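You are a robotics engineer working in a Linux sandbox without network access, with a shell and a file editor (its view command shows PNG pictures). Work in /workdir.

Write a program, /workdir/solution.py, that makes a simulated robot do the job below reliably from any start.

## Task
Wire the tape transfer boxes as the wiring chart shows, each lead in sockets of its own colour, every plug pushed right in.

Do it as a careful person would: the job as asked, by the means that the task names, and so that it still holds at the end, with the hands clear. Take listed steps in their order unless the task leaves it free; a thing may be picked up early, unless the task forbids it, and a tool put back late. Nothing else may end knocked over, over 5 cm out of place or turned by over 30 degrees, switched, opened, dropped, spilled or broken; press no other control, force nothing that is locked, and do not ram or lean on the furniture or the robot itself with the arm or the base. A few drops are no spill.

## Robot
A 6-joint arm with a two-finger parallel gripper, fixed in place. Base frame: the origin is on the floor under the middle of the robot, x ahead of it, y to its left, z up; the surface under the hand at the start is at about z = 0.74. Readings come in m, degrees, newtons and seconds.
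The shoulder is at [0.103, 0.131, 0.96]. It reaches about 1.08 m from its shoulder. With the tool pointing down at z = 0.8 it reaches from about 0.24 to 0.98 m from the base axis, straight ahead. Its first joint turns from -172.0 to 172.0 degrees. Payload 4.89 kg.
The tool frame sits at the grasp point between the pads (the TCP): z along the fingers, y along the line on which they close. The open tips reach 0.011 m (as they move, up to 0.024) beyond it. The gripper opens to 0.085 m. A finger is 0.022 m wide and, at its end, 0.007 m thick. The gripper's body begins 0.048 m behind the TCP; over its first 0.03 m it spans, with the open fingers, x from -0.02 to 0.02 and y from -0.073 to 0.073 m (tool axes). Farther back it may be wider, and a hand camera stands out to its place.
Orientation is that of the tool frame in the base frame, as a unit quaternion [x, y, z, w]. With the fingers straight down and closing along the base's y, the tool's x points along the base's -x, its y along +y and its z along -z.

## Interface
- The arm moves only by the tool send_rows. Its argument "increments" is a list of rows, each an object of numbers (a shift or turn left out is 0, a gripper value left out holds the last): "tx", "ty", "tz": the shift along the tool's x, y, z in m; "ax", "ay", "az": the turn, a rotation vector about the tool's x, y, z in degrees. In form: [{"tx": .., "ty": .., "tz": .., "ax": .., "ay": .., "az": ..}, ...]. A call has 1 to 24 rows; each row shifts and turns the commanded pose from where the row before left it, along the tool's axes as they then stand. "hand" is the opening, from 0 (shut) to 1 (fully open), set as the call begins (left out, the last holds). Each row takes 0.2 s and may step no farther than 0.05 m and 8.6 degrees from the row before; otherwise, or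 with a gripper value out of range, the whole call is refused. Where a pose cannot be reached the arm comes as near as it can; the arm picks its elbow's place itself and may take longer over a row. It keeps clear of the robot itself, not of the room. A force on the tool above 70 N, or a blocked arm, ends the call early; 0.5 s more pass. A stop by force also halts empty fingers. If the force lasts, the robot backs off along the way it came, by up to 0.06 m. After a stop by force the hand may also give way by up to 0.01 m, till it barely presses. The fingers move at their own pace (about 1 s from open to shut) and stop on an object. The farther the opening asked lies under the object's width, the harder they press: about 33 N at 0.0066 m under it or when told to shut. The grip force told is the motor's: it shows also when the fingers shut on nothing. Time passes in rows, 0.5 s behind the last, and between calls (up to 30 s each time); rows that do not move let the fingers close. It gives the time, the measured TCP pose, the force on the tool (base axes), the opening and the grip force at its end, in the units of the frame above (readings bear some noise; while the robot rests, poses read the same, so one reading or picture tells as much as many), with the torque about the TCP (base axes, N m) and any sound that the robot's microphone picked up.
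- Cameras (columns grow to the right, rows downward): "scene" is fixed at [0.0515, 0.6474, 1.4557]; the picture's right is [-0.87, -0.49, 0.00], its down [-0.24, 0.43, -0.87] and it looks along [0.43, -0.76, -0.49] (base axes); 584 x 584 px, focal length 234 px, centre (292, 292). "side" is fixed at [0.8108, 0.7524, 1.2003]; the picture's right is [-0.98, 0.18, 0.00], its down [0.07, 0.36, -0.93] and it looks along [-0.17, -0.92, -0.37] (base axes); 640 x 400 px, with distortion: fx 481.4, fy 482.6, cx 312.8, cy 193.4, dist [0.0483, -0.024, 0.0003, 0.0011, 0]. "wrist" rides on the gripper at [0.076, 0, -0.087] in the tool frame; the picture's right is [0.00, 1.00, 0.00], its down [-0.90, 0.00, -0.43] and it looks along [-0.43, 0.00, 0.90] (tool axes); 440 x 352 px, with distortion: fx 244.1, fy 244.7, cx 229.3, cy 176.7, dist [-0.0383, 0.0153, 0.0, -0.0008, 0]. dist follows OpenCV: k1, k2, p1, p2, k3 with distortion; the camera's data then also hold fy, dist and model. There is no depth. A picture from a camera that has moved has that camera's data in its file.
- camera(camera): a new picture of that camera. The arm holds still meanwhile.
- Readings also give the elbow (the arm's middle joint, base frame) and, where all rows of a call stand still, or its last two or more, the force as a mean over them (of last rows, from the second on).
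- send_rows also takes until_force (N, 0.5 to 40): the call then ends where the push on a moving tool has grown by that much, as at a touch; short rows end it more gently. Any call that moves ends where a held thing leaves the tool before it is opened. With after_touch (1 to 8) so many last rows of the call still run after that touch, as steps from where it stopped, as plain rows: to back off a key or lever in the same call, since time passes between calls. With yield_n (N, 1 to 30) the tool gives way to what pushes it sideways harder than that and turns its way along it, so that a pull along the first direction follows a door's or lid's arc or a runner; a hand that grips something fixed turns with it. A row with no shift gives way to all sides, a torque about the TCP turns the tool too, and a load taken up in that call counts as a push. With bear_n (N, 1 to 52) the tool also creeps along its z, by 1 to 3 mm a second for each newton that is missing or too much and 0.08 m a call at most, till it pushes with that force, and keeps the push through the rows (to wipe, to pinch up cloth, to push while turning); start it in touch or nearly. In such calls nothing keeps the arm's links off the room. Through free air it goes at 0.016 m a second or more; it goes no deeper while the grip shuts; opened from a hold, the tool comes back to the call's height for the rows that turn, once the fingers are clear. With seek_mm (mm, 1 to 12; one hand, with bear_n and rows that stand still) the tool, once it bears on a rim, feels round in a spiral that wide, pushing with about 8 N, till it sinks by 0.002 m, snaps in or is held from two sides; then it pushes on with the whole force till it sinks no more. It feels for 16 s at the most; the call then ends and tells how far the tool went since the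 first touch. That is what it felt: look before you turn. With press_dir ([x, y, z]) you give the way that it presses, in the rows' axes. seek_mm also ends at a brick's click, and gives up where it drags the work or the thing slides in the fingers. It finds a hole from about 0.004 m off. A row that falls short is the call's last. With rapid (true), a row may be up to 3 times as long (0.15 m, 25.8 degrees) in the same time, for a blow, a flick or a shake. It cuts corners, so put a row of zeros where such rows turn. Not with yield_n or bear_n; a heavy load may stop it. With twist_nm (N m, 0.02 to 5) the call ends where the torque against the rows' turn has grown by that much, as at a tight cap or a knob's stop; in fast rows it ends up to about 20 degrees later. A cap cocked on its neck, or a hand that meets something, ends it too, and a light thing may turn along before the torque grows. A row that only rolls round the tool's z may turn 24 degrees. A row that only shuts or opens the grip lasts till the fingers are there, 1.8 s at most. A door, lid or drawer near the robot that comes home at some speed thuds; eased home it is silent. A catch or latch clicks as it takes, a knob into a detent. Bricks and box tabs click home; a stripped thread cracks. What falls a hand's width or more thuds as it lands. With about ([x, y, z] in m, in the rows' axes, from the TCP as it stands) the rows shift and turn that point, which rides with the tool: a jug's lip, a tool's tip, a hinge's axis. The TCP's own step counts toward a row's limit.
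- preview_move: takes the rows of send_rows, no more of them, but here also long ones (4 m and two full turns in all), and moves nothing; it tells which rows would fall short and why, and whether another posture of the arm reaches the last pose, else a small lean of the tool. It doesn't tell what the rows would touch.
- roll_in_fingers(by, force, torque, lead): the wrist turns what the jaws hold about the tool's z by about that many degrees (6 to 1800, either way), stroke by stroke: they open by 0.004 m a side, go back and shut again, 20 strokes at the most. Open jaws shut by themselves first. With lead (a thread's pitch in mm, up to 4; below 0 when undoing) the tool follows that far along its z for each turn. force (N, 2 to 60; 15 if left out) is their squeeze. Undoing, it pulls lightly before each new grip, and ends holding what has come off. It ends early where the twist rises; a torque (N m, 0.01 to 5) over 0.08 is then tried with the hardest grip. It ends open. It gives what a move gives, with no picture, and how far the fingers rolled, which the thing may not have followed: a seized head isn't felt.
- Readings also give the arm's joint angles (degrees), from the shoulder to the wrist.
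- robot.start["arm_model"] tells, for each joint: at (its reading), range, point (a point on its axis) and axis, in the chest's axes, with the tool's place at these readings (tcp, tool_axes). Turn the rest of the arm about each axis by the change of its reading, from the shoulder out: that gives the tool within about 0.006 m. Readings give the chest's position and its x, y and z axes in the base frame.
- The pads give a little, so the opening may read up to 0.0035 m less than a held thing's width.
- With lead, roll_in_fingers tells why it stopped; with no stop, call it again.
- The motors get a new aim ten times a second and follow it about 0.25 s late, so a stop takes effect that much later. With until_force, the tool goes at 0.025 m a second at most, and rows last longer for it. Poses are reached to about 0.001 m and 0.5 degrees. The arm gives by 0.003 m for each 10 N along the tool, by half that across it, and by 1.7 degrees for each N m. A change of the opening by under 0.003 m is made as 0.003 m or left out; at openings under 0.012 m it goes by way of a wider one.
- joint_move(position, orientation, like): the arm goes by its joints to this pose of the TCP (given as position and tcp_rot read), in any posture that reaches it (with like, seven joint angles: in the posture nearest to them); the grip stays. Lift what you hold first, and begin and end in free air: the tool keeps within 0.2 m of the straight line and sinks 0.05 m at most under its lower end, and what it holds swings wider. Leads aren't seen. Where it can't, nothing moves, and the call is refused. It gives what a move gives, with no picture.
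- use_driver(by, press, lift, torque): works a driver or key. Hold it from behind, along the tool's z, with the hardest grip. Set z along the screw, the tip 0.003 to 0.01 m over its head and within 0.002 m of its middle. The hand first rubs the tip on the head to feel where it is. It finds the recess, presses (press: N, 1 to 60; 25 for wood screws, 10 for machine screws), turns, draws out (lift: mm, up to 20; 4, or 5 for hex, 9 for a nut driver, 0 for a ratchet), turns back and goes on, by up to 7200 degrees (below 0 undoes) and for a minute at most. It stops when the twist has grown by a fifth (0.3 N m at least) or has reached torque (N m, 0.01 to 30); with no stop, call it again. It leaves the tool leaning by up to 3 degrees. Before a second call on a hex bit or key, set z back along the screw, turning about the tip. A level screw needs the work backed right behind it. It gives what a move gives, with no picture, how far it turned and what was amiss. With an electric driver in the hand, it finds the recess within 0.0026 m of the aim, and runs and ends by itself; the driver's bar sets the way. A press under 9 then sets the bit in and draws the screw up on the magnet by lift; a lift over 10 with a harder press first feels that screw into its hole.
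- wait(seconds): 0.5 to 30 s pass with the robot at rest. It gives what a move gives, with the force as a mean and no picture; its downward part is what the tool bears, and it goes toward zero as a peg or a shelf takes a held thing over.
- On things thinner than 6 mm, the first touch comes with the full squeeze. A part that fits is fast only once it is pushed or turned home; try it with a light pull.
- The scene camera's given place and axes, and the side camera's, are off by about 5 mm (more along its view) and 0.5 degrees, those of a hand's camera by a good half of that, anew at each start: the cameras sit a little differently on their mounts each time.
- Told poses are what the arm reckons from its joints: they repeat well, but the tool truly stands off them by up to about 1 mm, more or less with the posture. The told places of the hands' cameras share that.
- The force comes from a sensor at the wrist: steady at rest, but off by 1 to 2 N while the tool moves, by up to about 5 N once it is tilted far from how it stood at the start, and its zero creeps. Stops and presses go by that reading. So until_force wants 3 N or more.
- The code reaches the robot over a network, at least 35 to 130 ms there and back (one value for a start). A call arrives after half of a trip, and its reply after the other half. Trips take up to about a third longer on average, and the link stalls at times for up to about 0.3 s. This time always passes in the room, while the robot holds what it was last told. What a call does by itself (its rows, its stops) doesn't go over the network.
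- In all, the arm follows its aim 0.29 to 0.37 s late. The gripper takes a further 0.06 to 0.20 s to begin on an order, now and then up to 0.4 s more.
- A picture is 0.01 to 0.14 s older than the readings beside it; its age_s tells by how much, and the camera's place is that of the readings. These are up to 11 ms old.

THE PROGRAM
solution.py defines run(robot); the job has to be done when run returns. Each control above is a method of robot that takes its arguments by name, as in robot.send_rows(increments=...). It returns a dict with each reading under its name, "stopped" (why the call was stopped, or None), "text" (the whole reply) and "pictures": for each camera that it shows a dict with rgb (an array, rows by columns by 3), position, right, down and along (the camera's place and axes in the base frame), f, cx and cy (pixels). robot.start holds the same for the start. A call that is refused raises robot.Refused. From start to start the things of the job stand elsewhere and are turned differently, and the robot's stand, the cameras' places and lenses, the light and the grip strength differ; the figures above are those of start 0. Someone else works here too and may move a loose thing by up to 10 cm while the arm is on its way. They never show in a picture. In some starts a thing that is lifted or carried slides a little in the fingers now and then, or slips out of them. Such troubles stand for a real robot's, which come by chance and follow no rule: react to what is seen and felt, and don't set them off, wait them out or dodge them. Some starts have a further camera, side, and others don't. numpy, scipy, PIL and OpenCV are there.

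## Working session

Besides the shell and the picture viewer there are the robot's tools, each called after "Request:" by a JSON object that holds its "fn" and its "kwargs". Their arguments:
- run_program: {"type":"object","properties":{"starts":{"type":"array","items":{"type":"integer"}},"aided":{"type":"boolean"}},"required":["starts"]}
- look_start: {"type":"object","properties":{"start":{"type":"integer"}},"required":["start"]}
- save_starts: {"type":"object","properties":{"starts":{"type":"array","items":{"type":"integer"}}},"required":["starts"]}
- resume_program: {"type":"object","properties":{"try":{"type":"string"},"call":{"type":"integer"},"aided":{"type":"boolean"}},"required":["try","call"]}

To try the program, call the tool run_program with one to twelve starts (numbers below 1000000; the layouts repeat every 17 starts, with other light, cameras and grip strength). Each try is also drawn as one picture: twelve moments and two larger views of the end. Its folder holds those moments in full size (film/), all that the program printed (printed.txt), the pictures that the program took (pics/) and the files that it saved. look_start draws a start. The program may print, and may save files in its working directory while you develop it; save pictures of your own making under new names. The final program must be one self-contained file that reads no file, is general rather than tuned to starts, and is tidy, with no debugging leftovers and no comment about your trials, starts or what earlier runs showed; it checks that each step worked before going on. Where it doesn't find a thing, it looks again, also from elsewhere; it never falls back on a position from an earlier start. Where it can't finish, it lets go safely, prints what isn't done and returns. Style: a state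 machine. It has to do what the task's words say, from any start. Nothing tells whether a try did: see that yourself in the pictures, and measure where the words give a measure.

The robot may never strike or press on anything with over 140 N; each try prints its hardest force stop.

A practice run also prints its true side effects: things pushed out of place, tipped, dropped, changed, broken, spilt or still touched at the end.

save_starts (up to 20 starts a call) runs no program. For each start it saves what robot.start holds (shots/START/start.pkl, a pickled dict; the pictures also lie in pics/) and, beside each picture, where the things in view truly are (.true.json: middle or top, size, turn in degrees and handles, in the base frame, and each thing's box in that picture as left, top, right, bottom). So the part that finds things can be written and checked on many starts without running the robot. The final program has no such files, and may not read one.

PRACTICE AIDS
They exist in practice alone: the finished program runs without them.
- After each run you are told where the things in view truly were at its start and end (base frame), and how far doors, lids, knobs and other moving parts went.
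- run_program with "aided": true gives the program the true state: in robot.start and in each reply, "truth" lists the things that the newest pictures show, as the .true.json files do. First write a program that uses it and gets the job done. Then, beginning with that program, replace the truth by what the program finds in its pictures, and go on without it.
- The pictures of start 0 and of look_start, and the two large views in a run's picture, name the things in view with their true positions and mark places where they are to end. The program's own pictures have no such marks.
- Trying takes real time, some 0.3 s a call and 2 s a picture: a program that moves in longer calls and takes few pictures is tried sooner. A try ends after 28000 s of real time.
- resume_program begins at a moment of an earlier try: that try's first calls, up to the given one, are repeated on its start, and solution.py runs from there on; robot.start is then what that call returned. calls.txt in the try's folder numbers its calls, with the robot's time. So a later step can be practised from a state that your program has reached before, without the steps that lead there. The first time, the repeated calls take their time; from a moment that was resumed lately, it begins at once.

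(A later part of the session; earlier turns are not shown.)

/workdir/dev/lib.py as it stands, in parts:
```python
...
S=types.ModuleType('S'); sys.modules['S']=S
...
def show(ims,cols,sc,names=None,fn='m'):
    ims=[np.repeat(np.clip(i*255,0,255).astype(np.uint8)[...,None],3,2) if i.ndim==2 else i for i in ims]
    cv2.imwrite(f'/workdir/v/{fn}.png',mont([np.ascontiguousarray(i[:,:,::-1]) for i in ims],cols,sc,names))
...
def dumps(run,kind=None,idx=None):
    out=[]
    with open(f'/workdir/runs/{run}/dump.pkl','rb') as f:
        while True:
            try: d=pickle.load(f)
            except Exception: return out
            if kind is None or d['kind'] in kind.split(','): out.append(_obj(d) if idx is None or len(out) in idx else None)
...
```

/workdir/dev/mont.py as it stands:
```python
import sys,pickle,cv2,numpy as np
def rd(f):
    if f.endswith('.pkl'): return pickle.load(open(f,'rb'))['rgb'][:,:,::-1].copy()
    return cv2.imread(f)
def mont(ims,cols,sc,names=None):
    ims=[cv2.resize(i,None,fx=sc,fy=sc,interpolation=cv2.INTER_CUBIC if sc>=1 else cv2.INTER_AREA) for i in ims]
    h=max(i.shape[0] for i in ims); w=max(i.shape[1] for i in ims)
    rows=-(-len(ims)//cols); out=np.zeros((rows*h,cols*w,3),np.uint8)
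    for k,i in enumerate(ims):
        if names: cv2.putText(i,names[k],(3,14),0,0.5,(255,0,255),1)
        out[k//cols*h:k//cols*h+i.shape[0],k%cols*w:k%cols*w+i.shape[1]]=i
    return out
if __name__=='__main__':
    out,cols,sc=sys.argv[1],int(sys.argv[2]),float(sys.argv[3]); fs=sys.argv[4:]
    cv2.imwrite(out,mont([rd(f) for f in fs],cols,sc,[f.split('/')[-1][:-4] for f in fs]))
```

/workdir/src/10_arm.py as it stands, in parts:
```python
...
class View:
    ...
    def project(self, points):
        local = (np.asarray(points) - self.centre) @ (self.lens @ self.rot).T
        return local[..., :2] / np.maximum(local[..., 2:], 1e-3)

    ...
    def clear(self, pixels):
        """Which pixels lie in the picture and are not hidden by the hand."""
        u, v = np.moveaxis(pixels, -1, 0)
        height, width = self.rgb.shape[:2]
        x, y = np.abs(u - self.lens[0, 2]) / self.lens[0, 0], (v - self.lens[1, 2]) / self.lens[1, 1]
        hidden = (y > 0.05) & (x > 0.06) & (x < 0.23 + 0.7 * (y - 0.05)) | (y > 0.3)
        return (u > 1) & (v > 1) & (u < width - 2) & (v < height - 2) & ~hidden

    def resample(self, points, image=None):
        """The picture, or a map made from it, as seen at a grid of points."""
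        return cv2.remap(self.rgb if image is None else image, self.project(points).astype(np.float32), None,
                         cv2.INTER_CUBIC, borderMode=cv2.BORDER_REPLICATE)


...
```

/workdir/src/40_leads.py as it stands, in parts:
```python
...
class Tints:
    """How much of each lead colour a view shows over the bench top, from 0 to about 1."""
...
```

```bash
cd /workdir && cat src/50_plan.py src/60_job.py
```

```text
# ---------------------------------------------------------------- what to do next

@dataclass(eq=False)
class Grasp:
    """A way to take hold of a plug. Only a square one is good for plugging it in."""
    plug: Plug
    point: np.ndarray
    rot: np.ndarray
    opening: float
    room: float
    square: bool
    on_cord: bool = False

    @property
    def position(self):
        return self.point - self.rot @ GRIP_AT


@dataclass(eq=False)
class Move:
    """A loose plug, a socket for it, and what putting it there would lead to."""
    plug: Plug
    partner: Plug
    socket: int
    far_socket: int
    cost: float
    cord: np.ndarray = None
    final_cord: np.ndarray = None
    buried: list = None


def cord_from(plug, leads):
    lead = next(lead for lead in leads if plug in lead.plugs)
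    return lead.cord if plug is lead.plugs[0] else lead.cord[::-1]


def plug_balls(plug):
    """Balls (x, y, z, radius) that fill a plug."""
    return np.c_[plug.at(np.array([-18, -9, -3, 3, 9, 17, 22, 27]) / 1000), np.array([4, 6, 6, 6, 6, 3, 2, 2]) / 1000]


def cord_balls(cord):
    return np.c_[cord, np.full(len(cord), 0.002)]


def obstacles(leads, plug, skip=(0, 6)):
    """Balls that fill all leads, but for the plug and a stretch of its cord."""
    balls = []
    for lead in leads:
        cord = np.delete(cord_from(plug, leads), np.s_[skip[0]:skip[1]], axis=0) if plug in lead.plugs else lead.cord
        balls += [cord_balls(cord)] + [plug_balls(other) for other in lead.plugs if other is not plug]
    return np.concatenate(balls)


def finger_room(point, yaw, opening, balls):
    """How far the balls keep from fingers that come down on `point`; below 0 they are in the way."""
    along, across, height = ((balls[:, :3] - point) @ turn(UP, yaw)).T
    half_width = opening / 2 + np.interp(height, [0.026, 0.034, 0.044], [0.007, 0.014, 0.03])
    lean = np.maximum(height, 0) * np.tan(np.radians(GRIP_TILT))
    ahead, aside = np.abs(along + lean / 2) - 0.011 - lean / 2, np.abs(across) - half_width
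    gap = np.hypot(np.maximum(ahead, 0), np.maximum(aside, 0)) + np.minimum(np.maximum(ahead, aside), 0) - balls[:, 3]
    return float(np.min(gap[height > -0.012], initial=0.05))


def grasps_at(arm, plug, point, yaw, balls, openings, twists):
    """The grasps at a point for which the fingers have room and which the arm reaches."""
    for twist in twists:
        rooms = {opening: finger_room(point, yaw + twist, opening, balls) for opening in np.add(openings, abs(twist) / 2500)}
        opening = max((opening for opening in rooms if rooms[opening] > 0.002), default=min(rooms))
        if rooms[opening] < -0.001 or abs(wrap(yaw + twist)) > 125:
            continue
        for roll, tilt in itertools.product((0, 8, 16), (GRIP_TILT, 26)):
            grasp = Grasp(plug, point, tool_axes(yaw + twist, tilt, roll), opening, rooms[opening], not roll and abs(twist) < 20)
            if hand_fits(grasp.position, grasp.rot) and arm.bend(grasp.position + 0.03 * UP, grasp.rot) > 12:
                yield grasp
                break


def choose_grasp(arm, plug, leads, setbacks):
    """The best way to take a loose plug: squarely, else askew, else by its cord.

    Each setback with the plug as it now lies makes for another way.
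    """
    if plug.score and setbacks < 3:
        ways = grasps_at(arm, plug, plug.centre, plug.yaw, obstacles(leads, plug), (0.024, 0.02, 0.017), (0, -15, 15, -30, 30))
        grasp = max(ways, key=lambda grasp: (min(grasp.room, 0.001) + 0.002 * grasp.square), default=None)
        if grasp:
            grasp.square &= plug.centre[2] < 0.009 and abs(plug.pitch) < 6
            return grasp
    cord = cord_from(plug, leads)
    for k in range(2 + 3 * max(setbacks - 3, 0) + 4 * (not plug.score), len(cord) - 20):
        yaw = yaw_of(cord[k - 2] - cord[k + 2])
        balls = obstacles(leads, plug, (max(k - 5, 0), k + 6))
        for grasp in grasps_at(arm, plug, cord[k], yaw if abs(yaw) < 110 else wrap(yaw + 180), balls, (0.017, 0.013), (0,)):
            if grasp.room > 0.001 and cord[k, 2] < 0.016 and cord[k, 0] > BENCH_FRONT + 0.02 and cord[k, 1] < BENCH_LEFT - 0.01:
                grasp.square, grasp.on_cord = False, True
                return grasp
    return None


def likely_cord(a, b):
    """Balls along the bow that the cord will make between two plugs."""
    t = np.linspace(0, 1, 70)[:, None]
    for reach in np.arange(0.04, 0.32, 0.01):
        p, q, r, s = a.at(PLUG_TAIL), a.at(PLUG_TAIL - reach), b.at(PLUG_TAIL - reach), b.at(PLUG_TAIL)
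        cord = (1 - t) ** 3 * p + 3 * t * (1 - t) ** 2 * q + 3 * t * t * (1 - t) * r + t ** 3 * s
        run = np.r_[0, np.cumsum(np.linalg.norm(np.diff(cord, axis=0), axis=1))]
        if run[-1] > CORD_LENGTH - 0.01:
            break
    cord[:, 2] = np.maximum(np.interp(run, [0.02, 0.14], [p[2], 0.002]), np.interp(run[-1] - run, [0.02, 0.14], [s[2], 0.002]))
    return np.concatenate([cord_balls(cord)] + [plug_balls(plug) for plug in (a, b) if plug.socket is not None])


def plug_in(sockets, k):
    """The plug as it sits in socket `k`."""
    return Plug(SOCKET_COLOURS[k], sockets[k] + (PIN_DEPTH - PLUG_TIP) * AHEAD, AHEAD, socket=k)


def open_moves(leads, chart, sockets):
    """The moves that the chart allows. They cost the more, the farther they make the leads travel."""
    far_end = {i: j for pair in chart for i, j in (pair, pair[::-1])}
    taken = {plug.socket for lead in leads for plug in lead.plugs}
    for colour in COLOURS:
        loose = []
        for lead in (lead for lead in leads if lead.colour == colour):
            a, b = sorted(lead.plugs, key=lambda plug: (plug.socket is not None, -plug.centre[1]))
            if b.socket is None:
                loose.append((a, b))
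            elif a.socket is None:
                yield Move(a, b, far_end[b.socket], b.socket, 0.0)
        free = [pair for pair in chart if SOCKET_COLOURS[pair[0]] == colour and not taken & set(pair)]
        ways = [(sum((plug.centre[1] - sockets[k][1]) ** 2 for ends, pair in zip(loose, order) for plug, k in zip(ends, pair)), order)
                for order in itertools.permutations(free, min(len(free), len(loose)))]
        for n, (a, b) in enumerate(loose[:len(free)]):
            for i, j in free:
                cost = 0.4 + 30 * (min(travel for travel, order in ways if order[n] == (i, j)) - min(ways)[0])
                yield from (Move(a, b, i, j, cost), Move(b, a, j, i, cost))


def covered(plugs, balls):
    """For each plug, how surely the balls would keep the fingers from it, from 0 to 1."""
    return np.array([np.clip(0.6 - finger_room(plug.centre, plug.yaw, 0.018, balls) / 0.012, 0, 1) for plug in plugs])


def weigh_move(move, leads, sockets, grasps):
    """Add to a move's cost how much it would get in the way of the moves after it."""
    plug, partner, home = move.plug, move.partner, plug_in(sockets, move.socket)
    others = [other for other in grasps if other not in (plug, partner)]
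    if partner.socket is None:
        side = np.sign(sockets[move.socket][1] - sockets[move.far_socket][1])
        move.cost += 2.5 * np.clip(1 - side * (home.centre[1] - partner.centre[1]) / 0.045, 0, 1)
        drawn = min(0.6 * (home.centre[0] - plug.centre[0]), -0.035 - partner.centre[0])
        partner = Plug(partner.colour, partner.centre + drawn * AHEAD, partner.axis)
        seated = [plug_balls(home)] + [obstacles([lead], None) for lead in leads if len(lead.loose) < 2]
        move.cost += 0.7 * covered([partner], np.concatenate(seated))[0]
    move.cord = likely_cord(home, partner)
    move.final_cord = likely_cord(home, plug_in(sockets, move.far_socket))
    cover = covered(others, move.cord)
    move.buried = [other for other, part in zip(others, cover) if part > 0.6 and grasps[other] and not grasps[other].on_cord]
    move.cost += np.maximum(cover, 0.5 * covered(others, move.final_cord)).sum()
    move.cost += 2 * abs(plug.centre[1] - home.centre[1]) - 0.3 * home.centre[1]
    move.cost += 1.0 * (not grasps[plug].square) + 1.0 * grasps[plug].on_cord


def free_spot(arm, grasp, near, leads, coming):
    """A place where the held plug would lie clear of all leads, and best of the cords to come."""
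    balls = obstacles(leads, grasp.plug, (0, 16))
    partner = next(plug for lead in leads if grasp.plug in lead.plugs for plug in lead.plugs if plug is not grasp.plug)
    side = np.sign(near[1] - partner.centre[1])
    spots = []
    for x, y in itertools.product(np.arange(-0.21, -0.055, 0.015), near[1] + np.arange(-0.12, 0.121, 0.008)):
        spot = np.array([np.float64(x), np.clip(y, BENCH_RIGHT + 0.04, BENCH_LEFT - 0.04), PLUG_RADIUS])
        room = min(finger_room(spot + s * AHEAD, 0, 0.018, balls) for s in (-0.012, 0.016))
        cost = 0.25 * np.linalg.norm(spot - near) - 2 * min(room, 0.008) - min(room, 0.015)
        cost += 0.5 * max(0.03 - side * (spot - partner.centre)[1], 0)
        cost += 0.5 * max((spot - near) @ grasp.plug.axis + 0.02, 0) * grasp.on_cord
        cost -= sum(weight * min(finger_room(spot, 0, 0.018, cord), 0.012) for weight, cord in coming)
        spots.append((cost, len(spots), spot))
    rot = tool_axes(0, GRIP_TILT)
    return next((spot for _, _, spot in sorted(spots) if arm.bend(spot + 0.05 * UP, rot) > 25), near * (1, 1, 0) + PLUG_RADIUS * UP)


# ---------------------------------------------------------------- the job

class Job:
    """The state machine. Each state is a method that returns the next state, or None at the end."""

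    MAX_ROUNDS = 70

    def __init__(self, robot):
        self.robot, self.arm = robot, Arm(robot)
        self.sockets = np.c_[np.zeros(len(SOCKET_Y)), SOCKET_Y, np.full(len(SOCKET_Y), SOCKET_Z)]
        self.chart, self.leads, self.tints = None, [], []
        self.seated = {}                        # socket -> plug
        self.unsure = set()                     # sockets whose plugs may not be right in
        self.setbacks = []                      # plugs, as they lay when a try on them failed
        self.counts = collections.Counter()     # how often things were tried
        self.plug = self.socket = self.grasp = self.held_at = self.held_axis = None
        self.coming = []                        # (weight, balls) of the cords yet to be laid

    def run(self):
        state = self.locate
        while state:
            note(state.__name__, self.arm.reply["time"], self.robot.n)
            state = state()

    def may_try(self, what, limit):
        self.counts[what] += 1
        return self.counts[what] <= limit

    def setbacks_with(self, plug):
        return sum(map(plug.same_as, self.setbacks))

    def set_back(self, plug):
        self.setbacks.append(Plug(plug.colour, plug.centre, plug.axis))

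    # -- getting to know the bench

    def locate(self):
        """Find the row of sockets."""
        arm = self.arm
        arm.set_frame(np.eye(3), BENCH_TOP * UP)
        home = np.array(self.robot.start["position"]) - arm.origin
        fit = None if self.counts["measure"] else match_socket_row(arm.view(self.robot.start["pictures"]["wrist"]))
        for back, yaw in itertools.product((0, 0.1), (0, -50, 50, -100, 100)):
            if fit:
                break
            arm.move((home - back * heading(yaw), tool_axes(yaw, 20)), rest=1)
            fit = match_socket_row(arm.view())
        if not fit:
            return self.finish
        arm.set_frame(turn(UP, fit[2]), np.r_[fit[1], BENCH_TOP])
        return self.measure

    def measure(self):
        """Measure the sockets from near by, with more views until most of them are seen twice."""
        if not self.may_try("measure", 2):
            return self.finish
        views = []
        for shift, side in ((0.0, 1), (0.04, -1), (-0.04, 1)):
            for y, yaw, pitch, distance in ((0.44, 25, 50, 0.22), (0.35, -15, 62, 0.2), (0.18, 25, 42, 0.22),
                                            (0.03, -25, 55, 0.2), (-0.13, 25, 60, 0.22), (-0.23, -20, 45, 0.22)):
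                views += self.arm.look_at((0, y + shift, 0.05), distance, side * yaw, pitch)
            for _ in range(2):
                self.sockets, sightings = survey_sockets(self.arm, views, self.sockets)
            note('cal', self.arm.origin * 1000, self.arm.mount * 1000, sightings)
            if np.count_nonzero(sightings > 1) >= 11 and sightings[:3].sum() > 2 and sightings[-3:].sum() > 2:
                return self.read
        self.arm.move(self.arm.aim * (0, 1, 0) + (-0.15, 0, 0.3))
        return self.locate

    def read(self):
        """Read the wiring chart, from other places too where that fails."""
        for y, distance, pitch in ((0.11, 0.39, 86), (0.09, 0.43, 78), (0.13, 0.36, 82), (0.11, 0.46, 70), (0.07, 0.39, 90)):
            self.chart = read_chart(self.arm.look_at((CHART_X, y, 0.26), distance, 0, pitch)[0])
            note('chart', self.chart)
            if self.chart:
                return self.survey
        return self.finish

    def look_along(self, x, ys, distance, pitch, slants=(0,)):
        """Add a row of views along the bench, starting at the nearer end."""
        for y in sorted(ys, reverse=bool(self.arm.aim[1] > np.mean(ys))):
            self.tints += map(Tints, self.arm.look_at((x, y, 0), distance, 0, pitch, slants))

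    def make_out_leads(self):
        volume = Volume(self.tints)
        for k, plug in self.seated.items():
            if not volume.shows(plug) and self.may_try(("doubt", k), 1):
                self.unsure.add(k)
        return find_leads(self.tints, volume, self.seated, self.chart, self.leads, lambda plug: self.setbacks_with(plug) > 5)

    def survey(self):
        """Look over the whole bench and find the leads; where in doubt, look more closely."""
        if not self.may_try("survey", self.MAX_ROUNDS):
            return self.finish
        self.tints = []
        self.look_along(-0.025, np.linspace(-0.27, 0.41, 5), 0.43, 17)
        leads = self.make_out_leads() if self.leads else []
        doubtful = [lead.cord[:, 1] for lead in leads if lead.doubtful]
        if doubtful or len(leads) < len(self.chart):
            note('doubt', show_leads(leads))
            span = np.concatenate(doubtful) if len(leads) == len(self.chart) else SOCKET_Y
            self.look_along(-0.2, (-0.2, 0.07, 0.34), 0.36, 5)
            if self.leads:
                places = [y for y in np.linspace(-0.33, 0.47, 9) if span.min() - 0.06 < y < span.max() + 0.06]
                self.look_along(-0.035, places or [0.0], 0.26, 26, (-18, 18))
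            leads = self.make_out_leads()
        self.leads = leads
        dump('survey', [tint.view for tint in self.tints], self)
        return self.plan

    # -- choosing and taking a plug

    def plan(self):
        """Choose the move that leaves the other loose plugs free to be taken."""
        if self.arm.sounds.pop("pop", 0):
            self.unsure.update(self.seated)
        if self.unsure:
            return self.press
        if len(self.seated) == len(self.sockets):
            return self.finish
        grasps = {plug: choose_grasp(self.arm, plug, self.leads, self.setbacks_with(plug))
                  for lead in self.leads for plug in lead.loose}
        moves = [move for move in open_moves(self.leads, self.chart, self.sockets) if grasps[move.plug]]
        if not moves:
            return self.survey if self.may_try(("no move", len(self.seated)), 3) else self.finish
        for move in moves:
            weigh_move(move, self.leads, self.sockets, grasps)
            move.cost += 0.3 * self.setbacks_with(move.plug) + 0.5 * self.counts["miss", move.socket]
        moves.sort(key=lambda move: move.cost)
        note('moves', [(round(m.cost, 2), m.plug.colour[0], round(m.plug.centre[1] * 1000), m.socket, len(m.buried), 'c' if grasps[m.plug].on_cord else 'q' if grasps[m.plug].square else 'a') for m in moves[:6]])
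        move = moves[0]
        self.plug, self.socket = move.plug, move.socket
        if move.buried and grasps[move.plug].square and self.may_try(("make way", move.socket), 2):
            self.plug, self.socket = move.buried[0], None
        self.coming = [(2.0, move.cord), (1.0, move.final_cord)] if self.socket is None else []
        own = min((other for other in moves if other.plug is self.plug), key=lambda other: other.cost, default=move).socket
        self.coming += [(0.4, likely_cord(plug_in(self.sockets, i), plug_in(self.sockets, j))) for i, j in self.chart
                        if own not in (i, j) and not (i in self.seated and j in self.seated)]
        self.grasp = grasps[self.plug]
        return self.take if self.grasp.on_cord else self.inspect

    def inspect(self):
        """Measure the chosen plug from near by, and settle how to take it."""
        plug, setbacks = self.plug, self.setbacks_with(self.plug)
        target = np.array([min(plug.centre[0] + 0.025, -0.02), plug.centre[1], plug.centre[2]])
        views = self.arm.look_at(target, 0.23, 0, 22, (-28, 0, 28)) if setbacks else self.arm.look_at(target, 0.215, 0, 30, (-16, 16))
        found = fit_plug([Tints(view) for view in views], plug.colour, plug.centre, [plug.yaw])
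        dump('inspect', views, self, found)
        note('plug', plug.colour, plug.centre * 1000, plug.yaw, plug.pitch, found and (found.centre * 1000, found.yaw, found.pitch, found.score))
        if found and found.score > 0.55 and found.same_as(plug):
            plug.centre, plug.axis = found.centre, found.axis
            self.grasp = choose_grasp(self.arm, plug, self.leads, setbacks)
        elif setbacks:
            self.grasp.square = False
        else:
            self.grasp = None
        if self.grasp:
            return self.take
        self.set_back(plug)
        return self.survey

    def take(self):
        """Come down on the plug, feel for the bench top, and shut the fingers."""
        arm, grasp = self.arm, self.grasp
        note('grasp', grasp.square, grasp.on_cord, grasp.opening, grasp.room, self.socket, grasp.point * 1000)
        self.set_back(grasp.plug)
        lying = grasp.on_cord or grasp.point[2] < 0.012
        point = np.r_[grasp.point[:2], PLUG_RADIUS if lying else grasp.point[2]]
        position = point - grasp.rot @ GRIP_AT
        arm.travel(position + (0.062 - point[2]) * UP, grasp.rot, opening=grasp.opening, rest=1)
        if not arm.move(position + 0.009 * UP, step=0.005, until_force=5, rest=1):
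            note('blocked', (arm.position - position) * 1000, arm.force)
            return self.let_go
        if lying:
            touched = not arm.move(position - 0.006 * UP, step=0.003, until_force=3)
            level = arm.position[2] - position[2] + 0.0015
            note('touch', touched, level * 1000, (arm.position - position) * 1000)
            grasp.square &= touched and abs(level) < 0.0022
            arm.move(np.r_[position[:2], arm.aim[2] + (0.0008 if grasp.on_cord else 0.0015)])
        else:
            arm.move(position, step=0.003, until_force=4)
        arm.set_opening(0)
        note('grip', arm.opening * 1000, arm.reply['finger_force'], arm.force)
        if not (0.0012 < arm.opening < 0.0085 if grasp.on_cord else 0.0095 < arm.opening < 0.0145):
            return self.let_go
        self.held_at = arm.rot.T @ (point - arm.position) * (1, 0, 1)
        self.held_axis = unit(arm.rot.T @ np.cross(arm.rot @ LEFT, UP) * (1, 0, 1))
        note('held', self.held_at * 1000, self.held_axis)
        return self.carry if grasp.square and self.socket is not None else self.shift

    def shift(self):
        """Lay the held plug down where it is free."""
        arm, grasp = self.arm, self.grasp
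        arm.move(arm.aim + 0.003 * UP * (arm.aim[2] < 0.04) - max(arm.aim[0] + 0.055, 0) * AHEAD, step=0.01)
        offset = (grasp.point - grasp.plug.centre) * (1, 1, 0)
        spot = free_spot(arm, grasp, arm.position + arm.rot @ GRIP_AT - offset, self.leads, self.coming)
        note('spot', spot * 1000)
        swing = turn(UP, -np.clip(grasp.plug.yaw, -45, 45))
        rot = swing @ grasp.rot if grasp.on_cord else tool_axes(0, GRIP_TILT)
        position = spot + swing @ offset - rot @ GRIP_AT
        high = position + (0.012 if grasp.on_cord else 0.05) * UP
        way = np.r_[arm.aim[:2], max(arm.aim[2], high[2])], (high, rot), position + 0.008 * UP
        arm.move(*way, step=0.005, swing=4, until_force=10) if grasp.on_cord else arm.move(*way, step=0.015, swing=5)
        arm.move(np.r_[arm.aim[:2], position[2] - 0.005], step=0.003, until_force=3)
        arm.move(arm.aim + 0.001 * UP)
        grasp.plug.centre, grasp.plug.axis = spot, AHEAD
        return self.let_go

    def let_go(self):
        """Open the fingers and lift them clear."""
        arm = self.arm
        arm.set_opening(min(arm.opening + 0.008, READY_OPENING))
        arm.move(arm.aim + 0.012 * UP, np.r_[arm.aim[:2], 0.11] - 0.01 * AHEAD, step=0.03)
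        return self.press if self.unsure else self.survey

    # -- plugging it in

    def upright_enough(self, pose):
        """The least roll of the hand at which the arm reaches `pose(roll)`."""
        return next((roll for roll in range(0, 45, 5) if self.arm.reaches(*pose(roll))), 45)

    def socket_pose(self, depth, roll):
        """The pose in which the held plug's pin is `depth` inside the socket."""
        pitch = np.degrees(np.arcsin((tool_axes(0, GRIP_TILT) @ self.held_axis)[2]))
        rot = tool_axes(0, GRIP_TILT - pitch, roll)
        return self.sockets[self.socket] + (depth - PLUG_TIP) * AHEAD - rot @ self.held_at, rot

    def depth(self):
        return (self.arm.position + self.arm.rot @ (self.held_at + PLUG_TIP * self.held_axis) - self.sockets[self.socket])[0]

    def carry(self):
        """Carry the plug over the other leads, to just before its socket."""
        arm = self.arm
        self.roll = self.upright_enough(lambda roll: self.socket_pose(0.022, roll))
        position, rot = self.socket_pose(-0.02, self.roll)
        over = position + 0.028 * UP
        risen = np.array([min(arm.aim[0], over[0]), arm.aim[1], over[2]])
        turned = np.array([np.clip(risen[0], -0.09, over[0]), over[1], over[2]])
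        arrived = arm.move(arm.aim + 0.015 * UP, risen, (turned, rot), over, position, self.socket_pose(-0.006, self.roll),
                           step=0.02, swing=6, rest=2)
        note('carried', arrived, self.roll, arm.opening * 1000, arm.force, arm.reply['stopped'])
        dump('front', [arm.view()], self)
        if arm.opening < 0.009:
            return self.let_go
        return self.insert if arrived and np.linalg.norm(arm.force) < 8 else self.shift

    def insert(self):
        """Put the pin into the hole and push it home."""
        arm, snaps = self.arm, self.arm.sounds["snap"]
        arm.move(self.socket_pose(0.0068, self.roll), step=0.002, until_force=9)
        self.report('enter')
        if self.depth() < 0.0035:
            arm.send([{}] * 10, bear_n=12, seek_mm=5, press_dir=[float(v) for v in arm.aim_rot.T @ AHEAD])
            self.report('seek')
        if self.depth() > 0.0035:
            start, before = arm.aim[0], self.depth()
            r = arm.push(0.0215 - before, 27)
            self.report('push'); note('   felt', r[1], (r[0] - arm.position) * 1000)
        if arm.sounds["snap"] == snaps and self.depth() < 0.006:
            self.counts["miss", self.socket] += 1
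            return self.shift
        self.seated[self.socket] = plug_in(self.sockets, self.socket)
        self.plug.centre, self.plug.axis = self.seated[self.socket].centre, AHEAD
        if arm.sounds["snap"] == snaps:
            self.unsure.add(self.socket)
        return self.let_go

    def press(self):
        """Push on the shoulder of a plug that may not be right in, and feel how deep it sits."""
        def pose(depth, roll):
            rot = tool_axes(0, PRESS_TILT, roll)
            return self.sockets[k] + (depth - PLUG_TIP + PLUG_SHOULDER) * AHEAD - rot @ PRESS_AT, rot

        arm, snaps, k = self.arm, self.arm.sounds["snap"], min(self.unsure)
        roll = self.upright_enough(lambda roll: pose(0.03, roll))
        behind, rot = pose(0.0, roll)
        arm.travel(behind + 0.035 * UP, rot, opening=0.02, rest=1)
        depth = felt = 0.0
        if arm.move(behind, step=0.005, until_force=5, rest=1):
            arm.set_opening(0.0085)
            self.report2('narrow')
            if not arm.move(pose(PIN_DEPTH + 0.005, roll), step=0.002, until_force=8):
                self.report2('contact')
                _, felt = arm.push(0.022, 40)
                depth = (arm.position - behind)[0]
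                self.report2('pressed')
        note('press', k, 'depth', depth * 1000, 'felt', felt, 'snap', arm.sounds["snap"] > snaps)
        if arm.sounds["snap"] > snaps or felt > 20 and arm.opening < 0.0105 and depth > PIN_DEPTH - 0.0025:
            self.unsure.remove(k)
        elif not self.may_try(("press", k), 1):
            self.unsure.remove(k)
            del self.seated[k], self.counts["press", k]
        arm.move(arm.aim - 0.003 * AHEAD)
        return self.let_go

    def report(self, what):
        arm = self.arm
        tip = arm.position + arm.rot @ (self.held_at + PLUG_TIP * self.held_axis) - self.sockets[self.socket]
        note(' ', what, self.socket, 'tip', tip * 1000, 'F', arm.force, 'open', arm.opening * 1000, str(arm.reply['stopped'])[:45], dict(arm.sounds))

    def report2(self, what):
        arm = self.arm
        note(' ', what, (arm.position + arm.rot @ PRESS_AT - self.sockets[min(self.unsure)]) * 1000, 'F', arm.force, 'open', arm.opening * 1000, str(arm.reply['stopped'])[:45], dict(arm.sounds))

    def finish(self):
        """Take the hand away, and tell what isn't done."""
        arm = self.arm
        arm.move(np.r_[min(arm.aim[0], -0.1), arm.aim[1], 0.25] if self.chart else arm.aim + 0.03 * UP, rest=1)
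        left = [k + 1 for k in range(len(self.sockets)) if k not in self.seated or k in self.unsure]
        if not self.chart:
            print("Not done: the sockets and the wiring chart could not be made out; nothing is plugged in.")
        elif left:
            print(f"Not done: sockets {left}, counted from the left, have no plug pushed right in.")
        else:
            print("Done: all leads are plugged in as the chart shows.")
        note('done', left)


def run(robot):
    Job(robot).run()
```

```bash
cd /workdir && cat build.sh dev/rec.py dev/lib.py dev/lg.py dev/sv.py dev/rl.py dev/hv.py dev/resume.py; ls runs; df -h . | tail -1
```

```text
#!/bin/bash
cd /workdir; cat src/*.py dev/rec.py $1 > solution.py; python -m py_compile solution.py && rm -rf __pycache__


import pickle as _pk, time as _tm, re
np.set_printoptions(precision=2,suppress=True,linewidth=200,legacy='1.25')
class _Rec:
    def __init__(s,r):
        s._r=r; s.start=r.start; s.Refused=r.Refused; s.f=open('log.pkl','wb'); _pk.dump(('start',{},r.start),s.f); s.n=0
    def __getattr__(s,name):
        fn=getattr(s._r,name)
        def call(**kw):
            out=fn(**kw); s.n+=1; _pk.dump((name,kw,{k:v for k,v in out.items() if k not in('pictures','truth')}),s.f); s.f.flush(); return out
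        return call
_lf=open('log.txt','w'); _df=open('dump.pkl','wb')
def _fmt(a):
    if isinstance(a,(float,np.floating)): return f'{a:.4g}'
    if isinstance(a,(tuple,list)): return '('+' '.join(map(_fmt,a))+')'
    return str(a)
def note(*a):
    _lf.write(' '.join(map(_fmt,a))+'\n'); _lf.flush()
def _plain(o):
    if isinstance(o,(Plug,Lead,Grasp,View)): return {'_':type(o).__name__,**{k:_plain(v) for k,v in o.__dict__.items()}}
    if isinstance(o,(list,tuple)): return [_plain(v) for v in o]
    if isinstance(o,dict): return {k:_plain(v) for k,v in o.items()}
    return o
def show_leads(L): return ' | '.join(f'{l.colour[0]} c{l.cost:.0f}'+(f' m{l.margin:.0f}' if l.margin<1e3 else '')+' '+' '.join(f'#{p.socket}' if p.socket is not None else f'{p.centre[1]*1000:.0f}/{p.score:.2f}' for p in l.plugs) for l in L)
def dump(kind,views,job,extra=None):
    st={k:_plain(v) for k,v in job.__dict__.items() if k not in('robot','arm','coming','tints') and not callable(v)}
    a=job.arm
    _pk.dump(dict(kind=kind,n=job.robot.n,views=_plain(views),job=st,extra=_plain(extra),truth=a.reply.get('truth'),arm=dict(axes=a.axes,origin=a.origin,mount=a.mount,aim=a.aim,aim_rot=a.aim_rot,position=a.position,rot=a.rot)),_df); _df.flush()
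    if kind=='survey': note('leads',show_leads(job.leads))
_run=run
def run(robot):
    t=_tm.time()
    try: _run(_Rec(robot))
    finally: note('real',_tm.time()-t)
import sys,glob,pickle,types,cv2,numpy as np,os,time
sys.path.insert(0,'/workdir/dev')
from mont import mont
np.set_printoptions(precision=3,suppress=True,linewidth=170)
S=types.ModuleType('S'); sys.modules['S']=S
exec(compile(''.join(open(f).read() for f in sorted(glob.glob('/workdir/src/*.py'))),'S','exec'),S.__dict__)
def views(run):
    V,axes,origin=pickle.load(open(f'/workdir/runs/{run}/views.pkl','rb')); out={}
    for k,d in V.items():
        v=S.View(dict(rgb=d['rgb'],f=d['focal'][0],fy=d['focal'][1],cx=d['principal'][0],cy=d['principal'][1],dist=d['dist'],position=d['told_centre'],right=d['told_rot'][0],down=d['told_rot'][1],along=d['told_rot'][2]))
        v.rot,v.centre=d['rot'],d['centre']; out[k]=v
    return out,axes,origin
def log(run):
    out=[]
    with open(f'/workdir/runs/{run}/log.pkl','rb') as f:
        while True:
            try: out.append(pickle.load(f))
            except Exception: return out
def show(ims,cols,sc,names=None,fn='m'):
    ims=[np.repeat(np.clip(i*255,0,255).astype(np.uint8)[...,None],3,2) if i.ndim==2 else i for i in ims]
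    cv2.imwrite(f'/workdir/v/{fn}.png',mont([np.ascontiguousarray(i[:,:,::-1]) for i in ims],cols,sc,names))
def _obj(o):
    if isinstance(o,dict):
        d={k:_obj(v) for k,v in o.items() if k!='_'}
        if '_' in o:
            c=getattr(S,o['_']); x=c.__new__(c); x.__dict__.update(d); return x
        return d
    if isinstance(o,list): return [_obj(v) for v in o]
    return o
def show_leads(L): return ' | '.join(f'{l.colour[0]} c{l.cost:.0f}'+(f' m{l.margin:.0f}' if l.margin<1e3 else '')+' '+' '.join(f'#{p.socket}' if p.socket is not None else f'{p.centre[1]*1000:.0f}/{p.score:.2f}' for p in l.plugs) for l in L)
def dumps(run,kind=None,idx=None):
    out=[]
    with open(f'/workdir/runs/{run}/dump.pkl','rb') as f:
        while True:
            try: d=pickle.load(f)
            except Exception: return out
            if kind is None or d['kind'] in kind.split(','): out.append(_obj(d) if idx is None or len(out) in idx else None)
def mosaic(vs,z=0.004,cell=0.001,yr=(0.56,-0.43),xr=(0.02,-0.30)):
    x,y=np.meshgrid(np.arange(*xr,-cell),np.arange(*yr,-cell),indexing='ij')
    P=np.stack([x,y,np.full_like(x,z)],-1); acc=0;w=0
    for v in vs:
        yc=v.on_plane(v.lens[:2,2],2,0)[1]
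        ww=(v.clear(v.project(P))+1e-12)*np.exp(-np.abs(y-yc)/0.006)
        acc=acc+v.resample(P)*ww[...,None]; w=w+ww
    return np.ascontiguousarray((acc/w[...,None]).astype(np.uint8))
def px(p): return np.rint(np.stack([(0.56-p[...,1])*1000,(0.02-p[...,0])*1000],-1)).astype(np.int32)
def draw(vs,leads,cords=True):
    im=mosaic(vs)
    for k,l in enumerate(leads):
        if cords: cv2.polylines(im,[px(l.cord)],False,[(255,0,255),(0,120,0),(0,160,255)][k%3],1)
        for q in l.plugs:
            if q.socket is None: cv2.arrowedLine(im,*map(tuple,px(q.at(np.array([-0.013,0.028]))).tolist()),(0,0,255),1)
    return im
import sys,re
# lg.py run [from_round to_round] [v] : compact log by rounds
run=sys.argv[1]; a=[x for x in sys.argv[2:] if x.isdigit()]; v='v' in sys.argv
lo,hi=(int(a[0]),int(a[-1])) if a else (0,999)
R=[[]]
for l in open(f'/workdir/runs/{run}/log.txt'):
    l=l.rstrip()
    if l.startswith('survey'): R.append([])
    R[-1].append(l)
for i,r in enumerate(R):
    i-=1
    if i<0:
        if not a: print([x[:150] for x in r if x.startswith('cal')], sum(x.startswith('chart') for x in r))
        continue
    if not lo<=i<=hi: continue
    if v:
        print('---',i)
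        for l in r:
            if not re.match(r'(plan|inspect|take|carry|insert|let_go|held|shift) ',l): print(re.sub(r'\s+',' ',l)[:330])
        continue
    o=[f'{i}:n{r[0].split()[-1]}']
    for l in r:
        w=l.split()
        if w[0]=='doubt': o.append('DOUBT')
        if w[0]=='moves': o.append(re.findall(r'\(\(([^)]*)\)',l)[0])
        if w[0]=='plug':
            s=w[-1].strip(')'); o.append('s'+s[:4])
        if w[0]=='grasp': o.append(('CORD' if w[2]=='True' else 'sq' if w[1]=='True' else 'ASKEW')+('' if w[5]!='None' else ' WAY')+f' r{float(w[4])*1000:.0f}')
        if w[0]=='blocked': o.append('BLOCKED')
        if w[0]=='touch': o.append(f't{float(w[2]):.1f}' if w[1]=='True' else 'NOTOUCH')
        if w[0]=='grip': o.append('g'+w[1])
        if w[0]=='carried' and (w[1]!='True' or w[2]!='0'): o.append(f'carried{w[1][0]} roll{w[2]}')
        if w[0] in('enter','seek','push'): o.append(w[0][0 if w[0]!='seek' else slice(0,4)]+re.findall(r'\[\s*(\S+)',l)[0][:4])
        if w[0]=='felt': o.append(f'F{float(w[1]):.0f}')
        if w[0]=='spot': o.append('SPOT'+re.sub(r'\s+',' ',l[5:]))
        if w[0]=='press' and 'depth' in l: o.append(f'PRESS{w[1]} d{w[3]} F{w[5]} {w[7]}')
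        if w[0] in('done','real','finish'): o.append(l)
    print(' '.join(o))
from lib import *
# sv.py run i j k... [c]  : survey mosaics (first five views)
a=sys.argv[2:]; c='c' in a
idx=[int(x) for x in a if x!='c']
D=dumps(sys.argv[1],'survey',idx)
show([draw(D[i]['views'][:5],D[i]['job']['leads'],c) for i in idx],2 if len(idx)>2 else 1,0.9 if len(idx)>2 else 1.4,[f'{i} n{D[i]["n"]}' for i in idx])
for i in idx: print(i,show_leads(D[i]['job']['leads']))
from lib import *
# rl.py run i j.. [f] : redo find_leads on stored surveys (f: first five views only)
def redo(d,prev,five):
    j=d['job']; T=[S.Tints(v) for v in (d['views'][:5] if five else d['views'])]; V=S.Volume(T); j['chart']=[tuple(p) for p in j['chart']]
    seated={k:S.plug_in(j['sockets'],k) for k in j['seated']}
    return S.find_leads(T,V,seated,j['chart'],prev['job']['leads'] if prev else [],lambda p:False)
if __name__=='__main__':
    idx=[int(x) for x in sys.argv[2:] if x.isdigit()]; D=dumps(sys.argv[1],'survey',idx+[i-1 for i in idx]); ims=[]
    for i in idx:
        t=time.time(); L=redo(D[i],D[i-1] if i else None,'f' in sys.argv)
        print(i,round(time.time()-t,1),show_leads([l for l in L if l.loose])); ims.append(draw(D[i]['views'][:5],L))
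    show(ims,2 if len(idx)>2 else 1,0.9 if len(idx)>2 else 1.4,[str(i) for i in idx])
from lib import *
D=dumps(sys.argv[1],'held,front'); ims=[];names=[]
want=[int(x) for x in sys.argv[2:]]
for a,b in zip(D,D[1:]):
    if b['kind']=='front' and (not want or b['job']['socket'] in want):
        for d in (a,b):
            v=d['views'][0]; u0,v0=map(int,v.lens[:2,2]); im=cv2.resize(v.rgb[v0-20:v0+110,u0-35:u0+35],None,fx=3,fy=3,interpolation=cv2.INTER_CUBIC)
            im=np.clip((im/255.)**0.7*255,0,255).astype(np.uint8)
            ims.append(im); names.append(f"{d['kind']} {d['job']['socket']} n{d['n']}")
show(ims,8,1,names)


def _obj(o):
    if isinstance(o,dict):
        d={k:_obj(v) for k,v in o.items() if k!='_'}
        if '_' in o:
            c=globals()[o['_']]; x=c.__new__(c); x.__dict__.update(d); return x
        return d
    if isinstance(o,list): return [_obj(v) for v in o]
    return o
def restore(robot,run,n):
    best=None
    with open(f'/workdir/runs/{run}/dump.pkl','rb') as f:
        while True:
            try: d=_pk.load(f)
            except EOFError: break
            if d['n']<=n: best=d
            else: break
    with open(f'/workdir/runs/{run}/log.pkl','rb') as f: st=_pk.load(f)[2]
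    for k in ('arm_model','chest axes','chest position'): robot.start.setdefault(k,st[k])
    job=Job(robot); d=_obj(best); job.__dict__.update(d['job']); job.failures=collections.Counter(job.failures); job.coming=[]
    a=job.arm; a.axes,a.origin,a.mount=d['arm']['axes'],d['arm']['origin'],d['arm']['mount']; a.sync()
    if d['n']==n: a.aim,a.aim_rot=d['arm']['aim'],d['arm']['aim_rot']
    for l in job.leads: l.plugs=tuple(job.seated.get(p.socket,p) if p.socket is not None else p for p in l.plugs)
    return job
def truth_near(job,p):
    a=job.arm; T=[t for t in a.robot.camera(camera='wrist').get('truth',[]) if 'plug' in t['name']]
    if not T: return None
    t=min(T,key=lambda t:np.linalg.norm(a.axes.T@(np.array(t['centre'])-a.origin)-p))
    return (a.axes.T@(np.array(t['centre'])-a.origin)-p)*1000, t['yaw']+90-yaw_of(a.axes[:,0]), t['tilt']-90
002_start0
003_start0
004_start0
005_start0
006_start0
007_start0
008_start0
008_start13
008_start5
009_start11
009_start15
009_start16
009_start3
009_start7
009_start8
010_start3
010_start7
011_start0
012_start0
013_start17
013_start20
/dev/vda        252G  2.6G   79G   4% /
```

```bash
cd /workdir && python dev/lg.py 013_start17 && cd dev && python sv.py 013_start17 0 1 13 21
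```

```text
['cal [ 663.08 -277.22  739.14] [ 0.47  0.68 -1.37 -0.97  3.88  1.78] [1 2 2 3 1 2 3 2 2 2 2 3 3 2 2 1]'] 1
0:n16 DOUBT 0.77 y -290 12 0 q s0.98 sq r21 t1.9 g12 e4.96 p13.4 F30
1:n48 DOUBT 0.21 y -322 14 0 q s0.96 sq r44 t1.7 g12.4 e4.75 p9.65 F1 PRESS14 d11.13 F6.152 True
2:n125 DOUBT 1.02 y 470 0 0 q s0.98 sq r23 t1.9 g12.4 e4.32 p13.7 F21
3:n193 DOUBT 1.12 y 403 3 1 q s0.98 sq WAY r23 t1.8 g12.4 SPOT[-75. 335.91 6. ]
4:n260 DOUBT 0.12 y 403 3 0 q s0.96 sq r42 t2.0 g12.4 e5.15 p12.8 F30
5:n328 DOUBT 1.44 r 335 2 0 q s0.98 sq r3 t1.7 g12.4 e4.11 p14.0 F29
6:n396 DOUBT 0.93 w 201 1 0 q s0.88 sq r-1 t3.5 g12.4 SPOT[-195. 224.84 6. ]
7:n463 DOUBT 0.9 w 224 1 0 q s0.85 sq r16 t1.6 g12.4 e6.11 p13. F25
8:n531 DOUBT 0.56 w 158 5 0 q s0.83 sq r6 t1.9 g12.4 e4.5 p14.4 F29
9:n600 DOUBT 1.26 r 252 6 1 q s0.98 sq WAY r4 t1.8 g12.4 SPOT[-165. 160.32 6. ]
10:n667 DOUBT 0.16 r 252 6 0 q s0.96 sq r21 t1.7 g12.4 e5.71 p12.9 F28
11:n735 DOUBT 1.13 w -35 7 0 q s0.82 sq r21 t1.7 g12.4 e5.25 p14.8 F24
12:n803 DOUBT 1.27 y 161 4 0 q s0.97 sq r3 t2.2 g12.4 e6.38 p13.8 F24
13:n871 DOUBT 1.37 y 122 9 0 a s0.97 sq r0 t2.0 g12 e6.18 p12.7 F27
14:n939 DOUBT 2.4 w -3 10 0 c CORD r2 t2.1 g2.7 SPOT[-60. -42.1 6. ]
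15:n982 DOUBT 0.35 w -42 10 0 q s0.86 sq r24 t1.7 g12 e5.08 p14.7 F28
16:n1022 DOUBT 2.89 w -99 15 0 c CORD r1 t2.1 g2.4 SPOT[ -60. -179.23 6. ]
17:n1057 DOUBT 3.13 r 32 11 0 c CORD r2 t1.9 g2.4 SPOT[-135. 0.09 6. ]
18:n1120 DOUBT 0.74 r 23 11 0 q s0.99 sq r10 t1.8 g12.4 e4.43 p13.8 F27
19:n1188 DOUBT 2.01 r 73 8 0 c CORD r5 t2.0 g2.4 SPOT[-195. 56.96 6. ]
20:n1251 DOUBT 0.04 r 89 8 0 q s0.97 sq r20 t1.8 g12 e6.66 p13.1 F23
21:n1319 DOUBT
22:n1371 DOUBT
23:n1423 DOUBT
24:n1475 DOUBT finish 1992 1527 done (14 16) real 2200
0 y c5 m64 471/0.96 430/0.96 | y c9 m59 120/0.96 168/0.95 | y c9 m58 -335/0.93 -290/0.92 | w c8 m60 200/0.93 144/0.86 | w c22 m46 -219/0.90 -177/0.86 | w c16 m51 -35/0.88 -82/0.86 | r c7 m32 303/0.96 256/0.95 | r c8 m40 32/0.95 79/0.95
1 y c21 m59 #12 -322/0.95 | y c8 m64 121/0.97 168/0.97 | y c4 m68 470/0.96 430/0.96 | w c8 m59 201/0.92 144/0.80 | w c13 m45 -35/0.81 -80/0.64 | r c6 m67 32/0.98 79/0.98 | r c6 m66 256/0.98 304/0.95
13 y c20 #0 #3 | w c25 #1 #5 | r c26 #2 #6 | y c32 #12 #14 | y c12 m70 #4 122/0.94 | w c25 m50 #7 -68/0.81 | w c19 m13 -99/0.54 -96/0.40 | r c11 m62 32/0.97 79/0.97
21 y c20 #0 #3 | w c25 #1 #5 | r c27 #2 #6 | y c23 #4 #9 | w c34 #7 #10 | r c23 #8 #11 | y c28 #12 #14
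```

View /workdir/v/m.png

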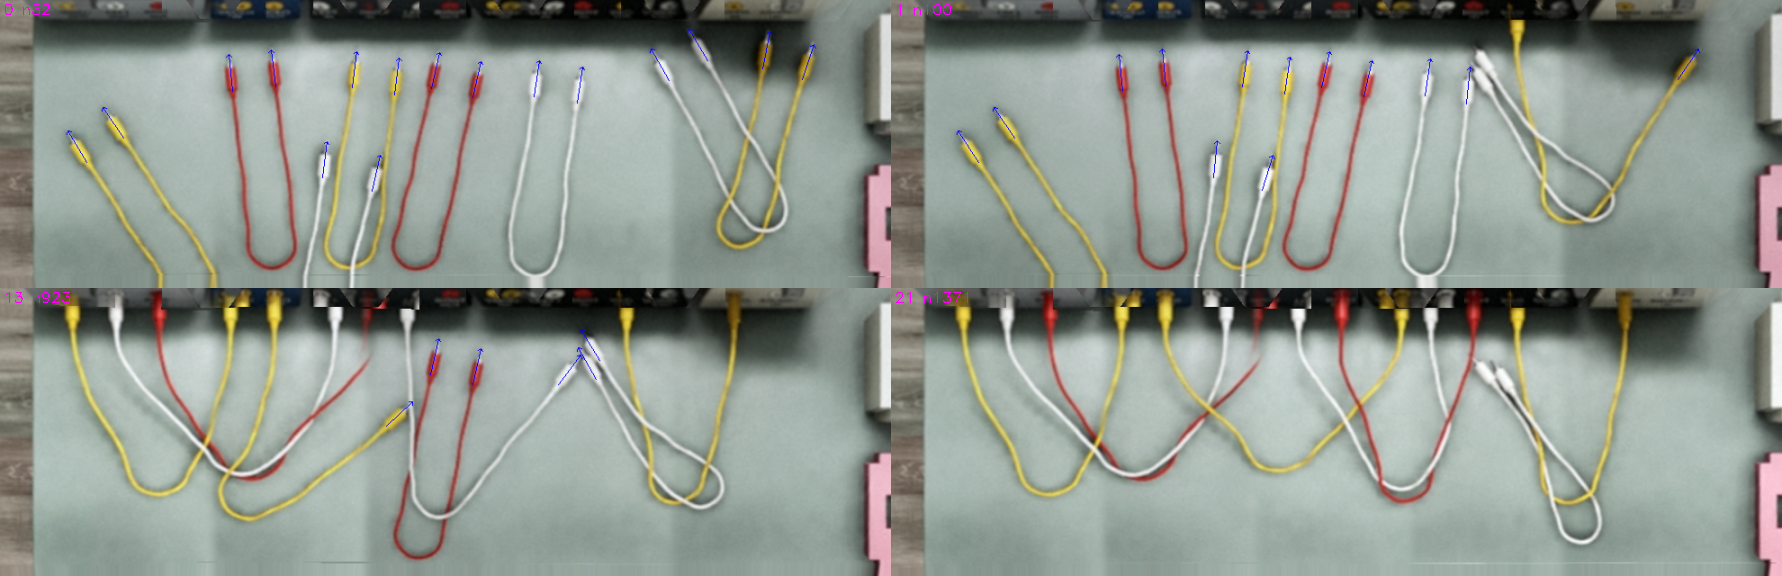

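```bash
cd /workdir/dev && cat > tv.py <<'E'
from lib import *
# tv.py run round x y colour : crops of views and tint maps around a place (mm)
run,i=sys.argv[1],int(sys.argv[2]); P=np.array([float(sys.argv[3])/1000,float(sys.argv[4])/1000,0.006]); col=sys.argv[5]
d=dumps(run,'survey',[i])[i]
vs=[v for v in d['views'] if v.clear(v.project(P[None])).all()]
vs=sorted(vs,key=lambda v:np.linalg.norm(v.centre-P))[:int(sys.argv[6]) if len(sys.argv)>6 else 6]
a=[];b=[];names=[]
for v in vs:
    t=S.Tints(v); x,y=np.meshgrid(P[0]+np.arange(0.05,-0.05,-0.0004),P[1]+np.arange(0.05,-0.05,-0.0004),indexing='ij'); G=np.stack([x,y,np.full_like(x,0.006)],-1)
    a.append(v.resample(G)); b.append(np.clip(v.resample(G,t.maps[col]),0,1)); names.append(f'{np.linalg.norm(v.centre-P):.2f}')
show(a+b,len(a),1,names+names)
E
python tv.py 013_start17 21 -85 -112 white
```

```text
(no output)
```

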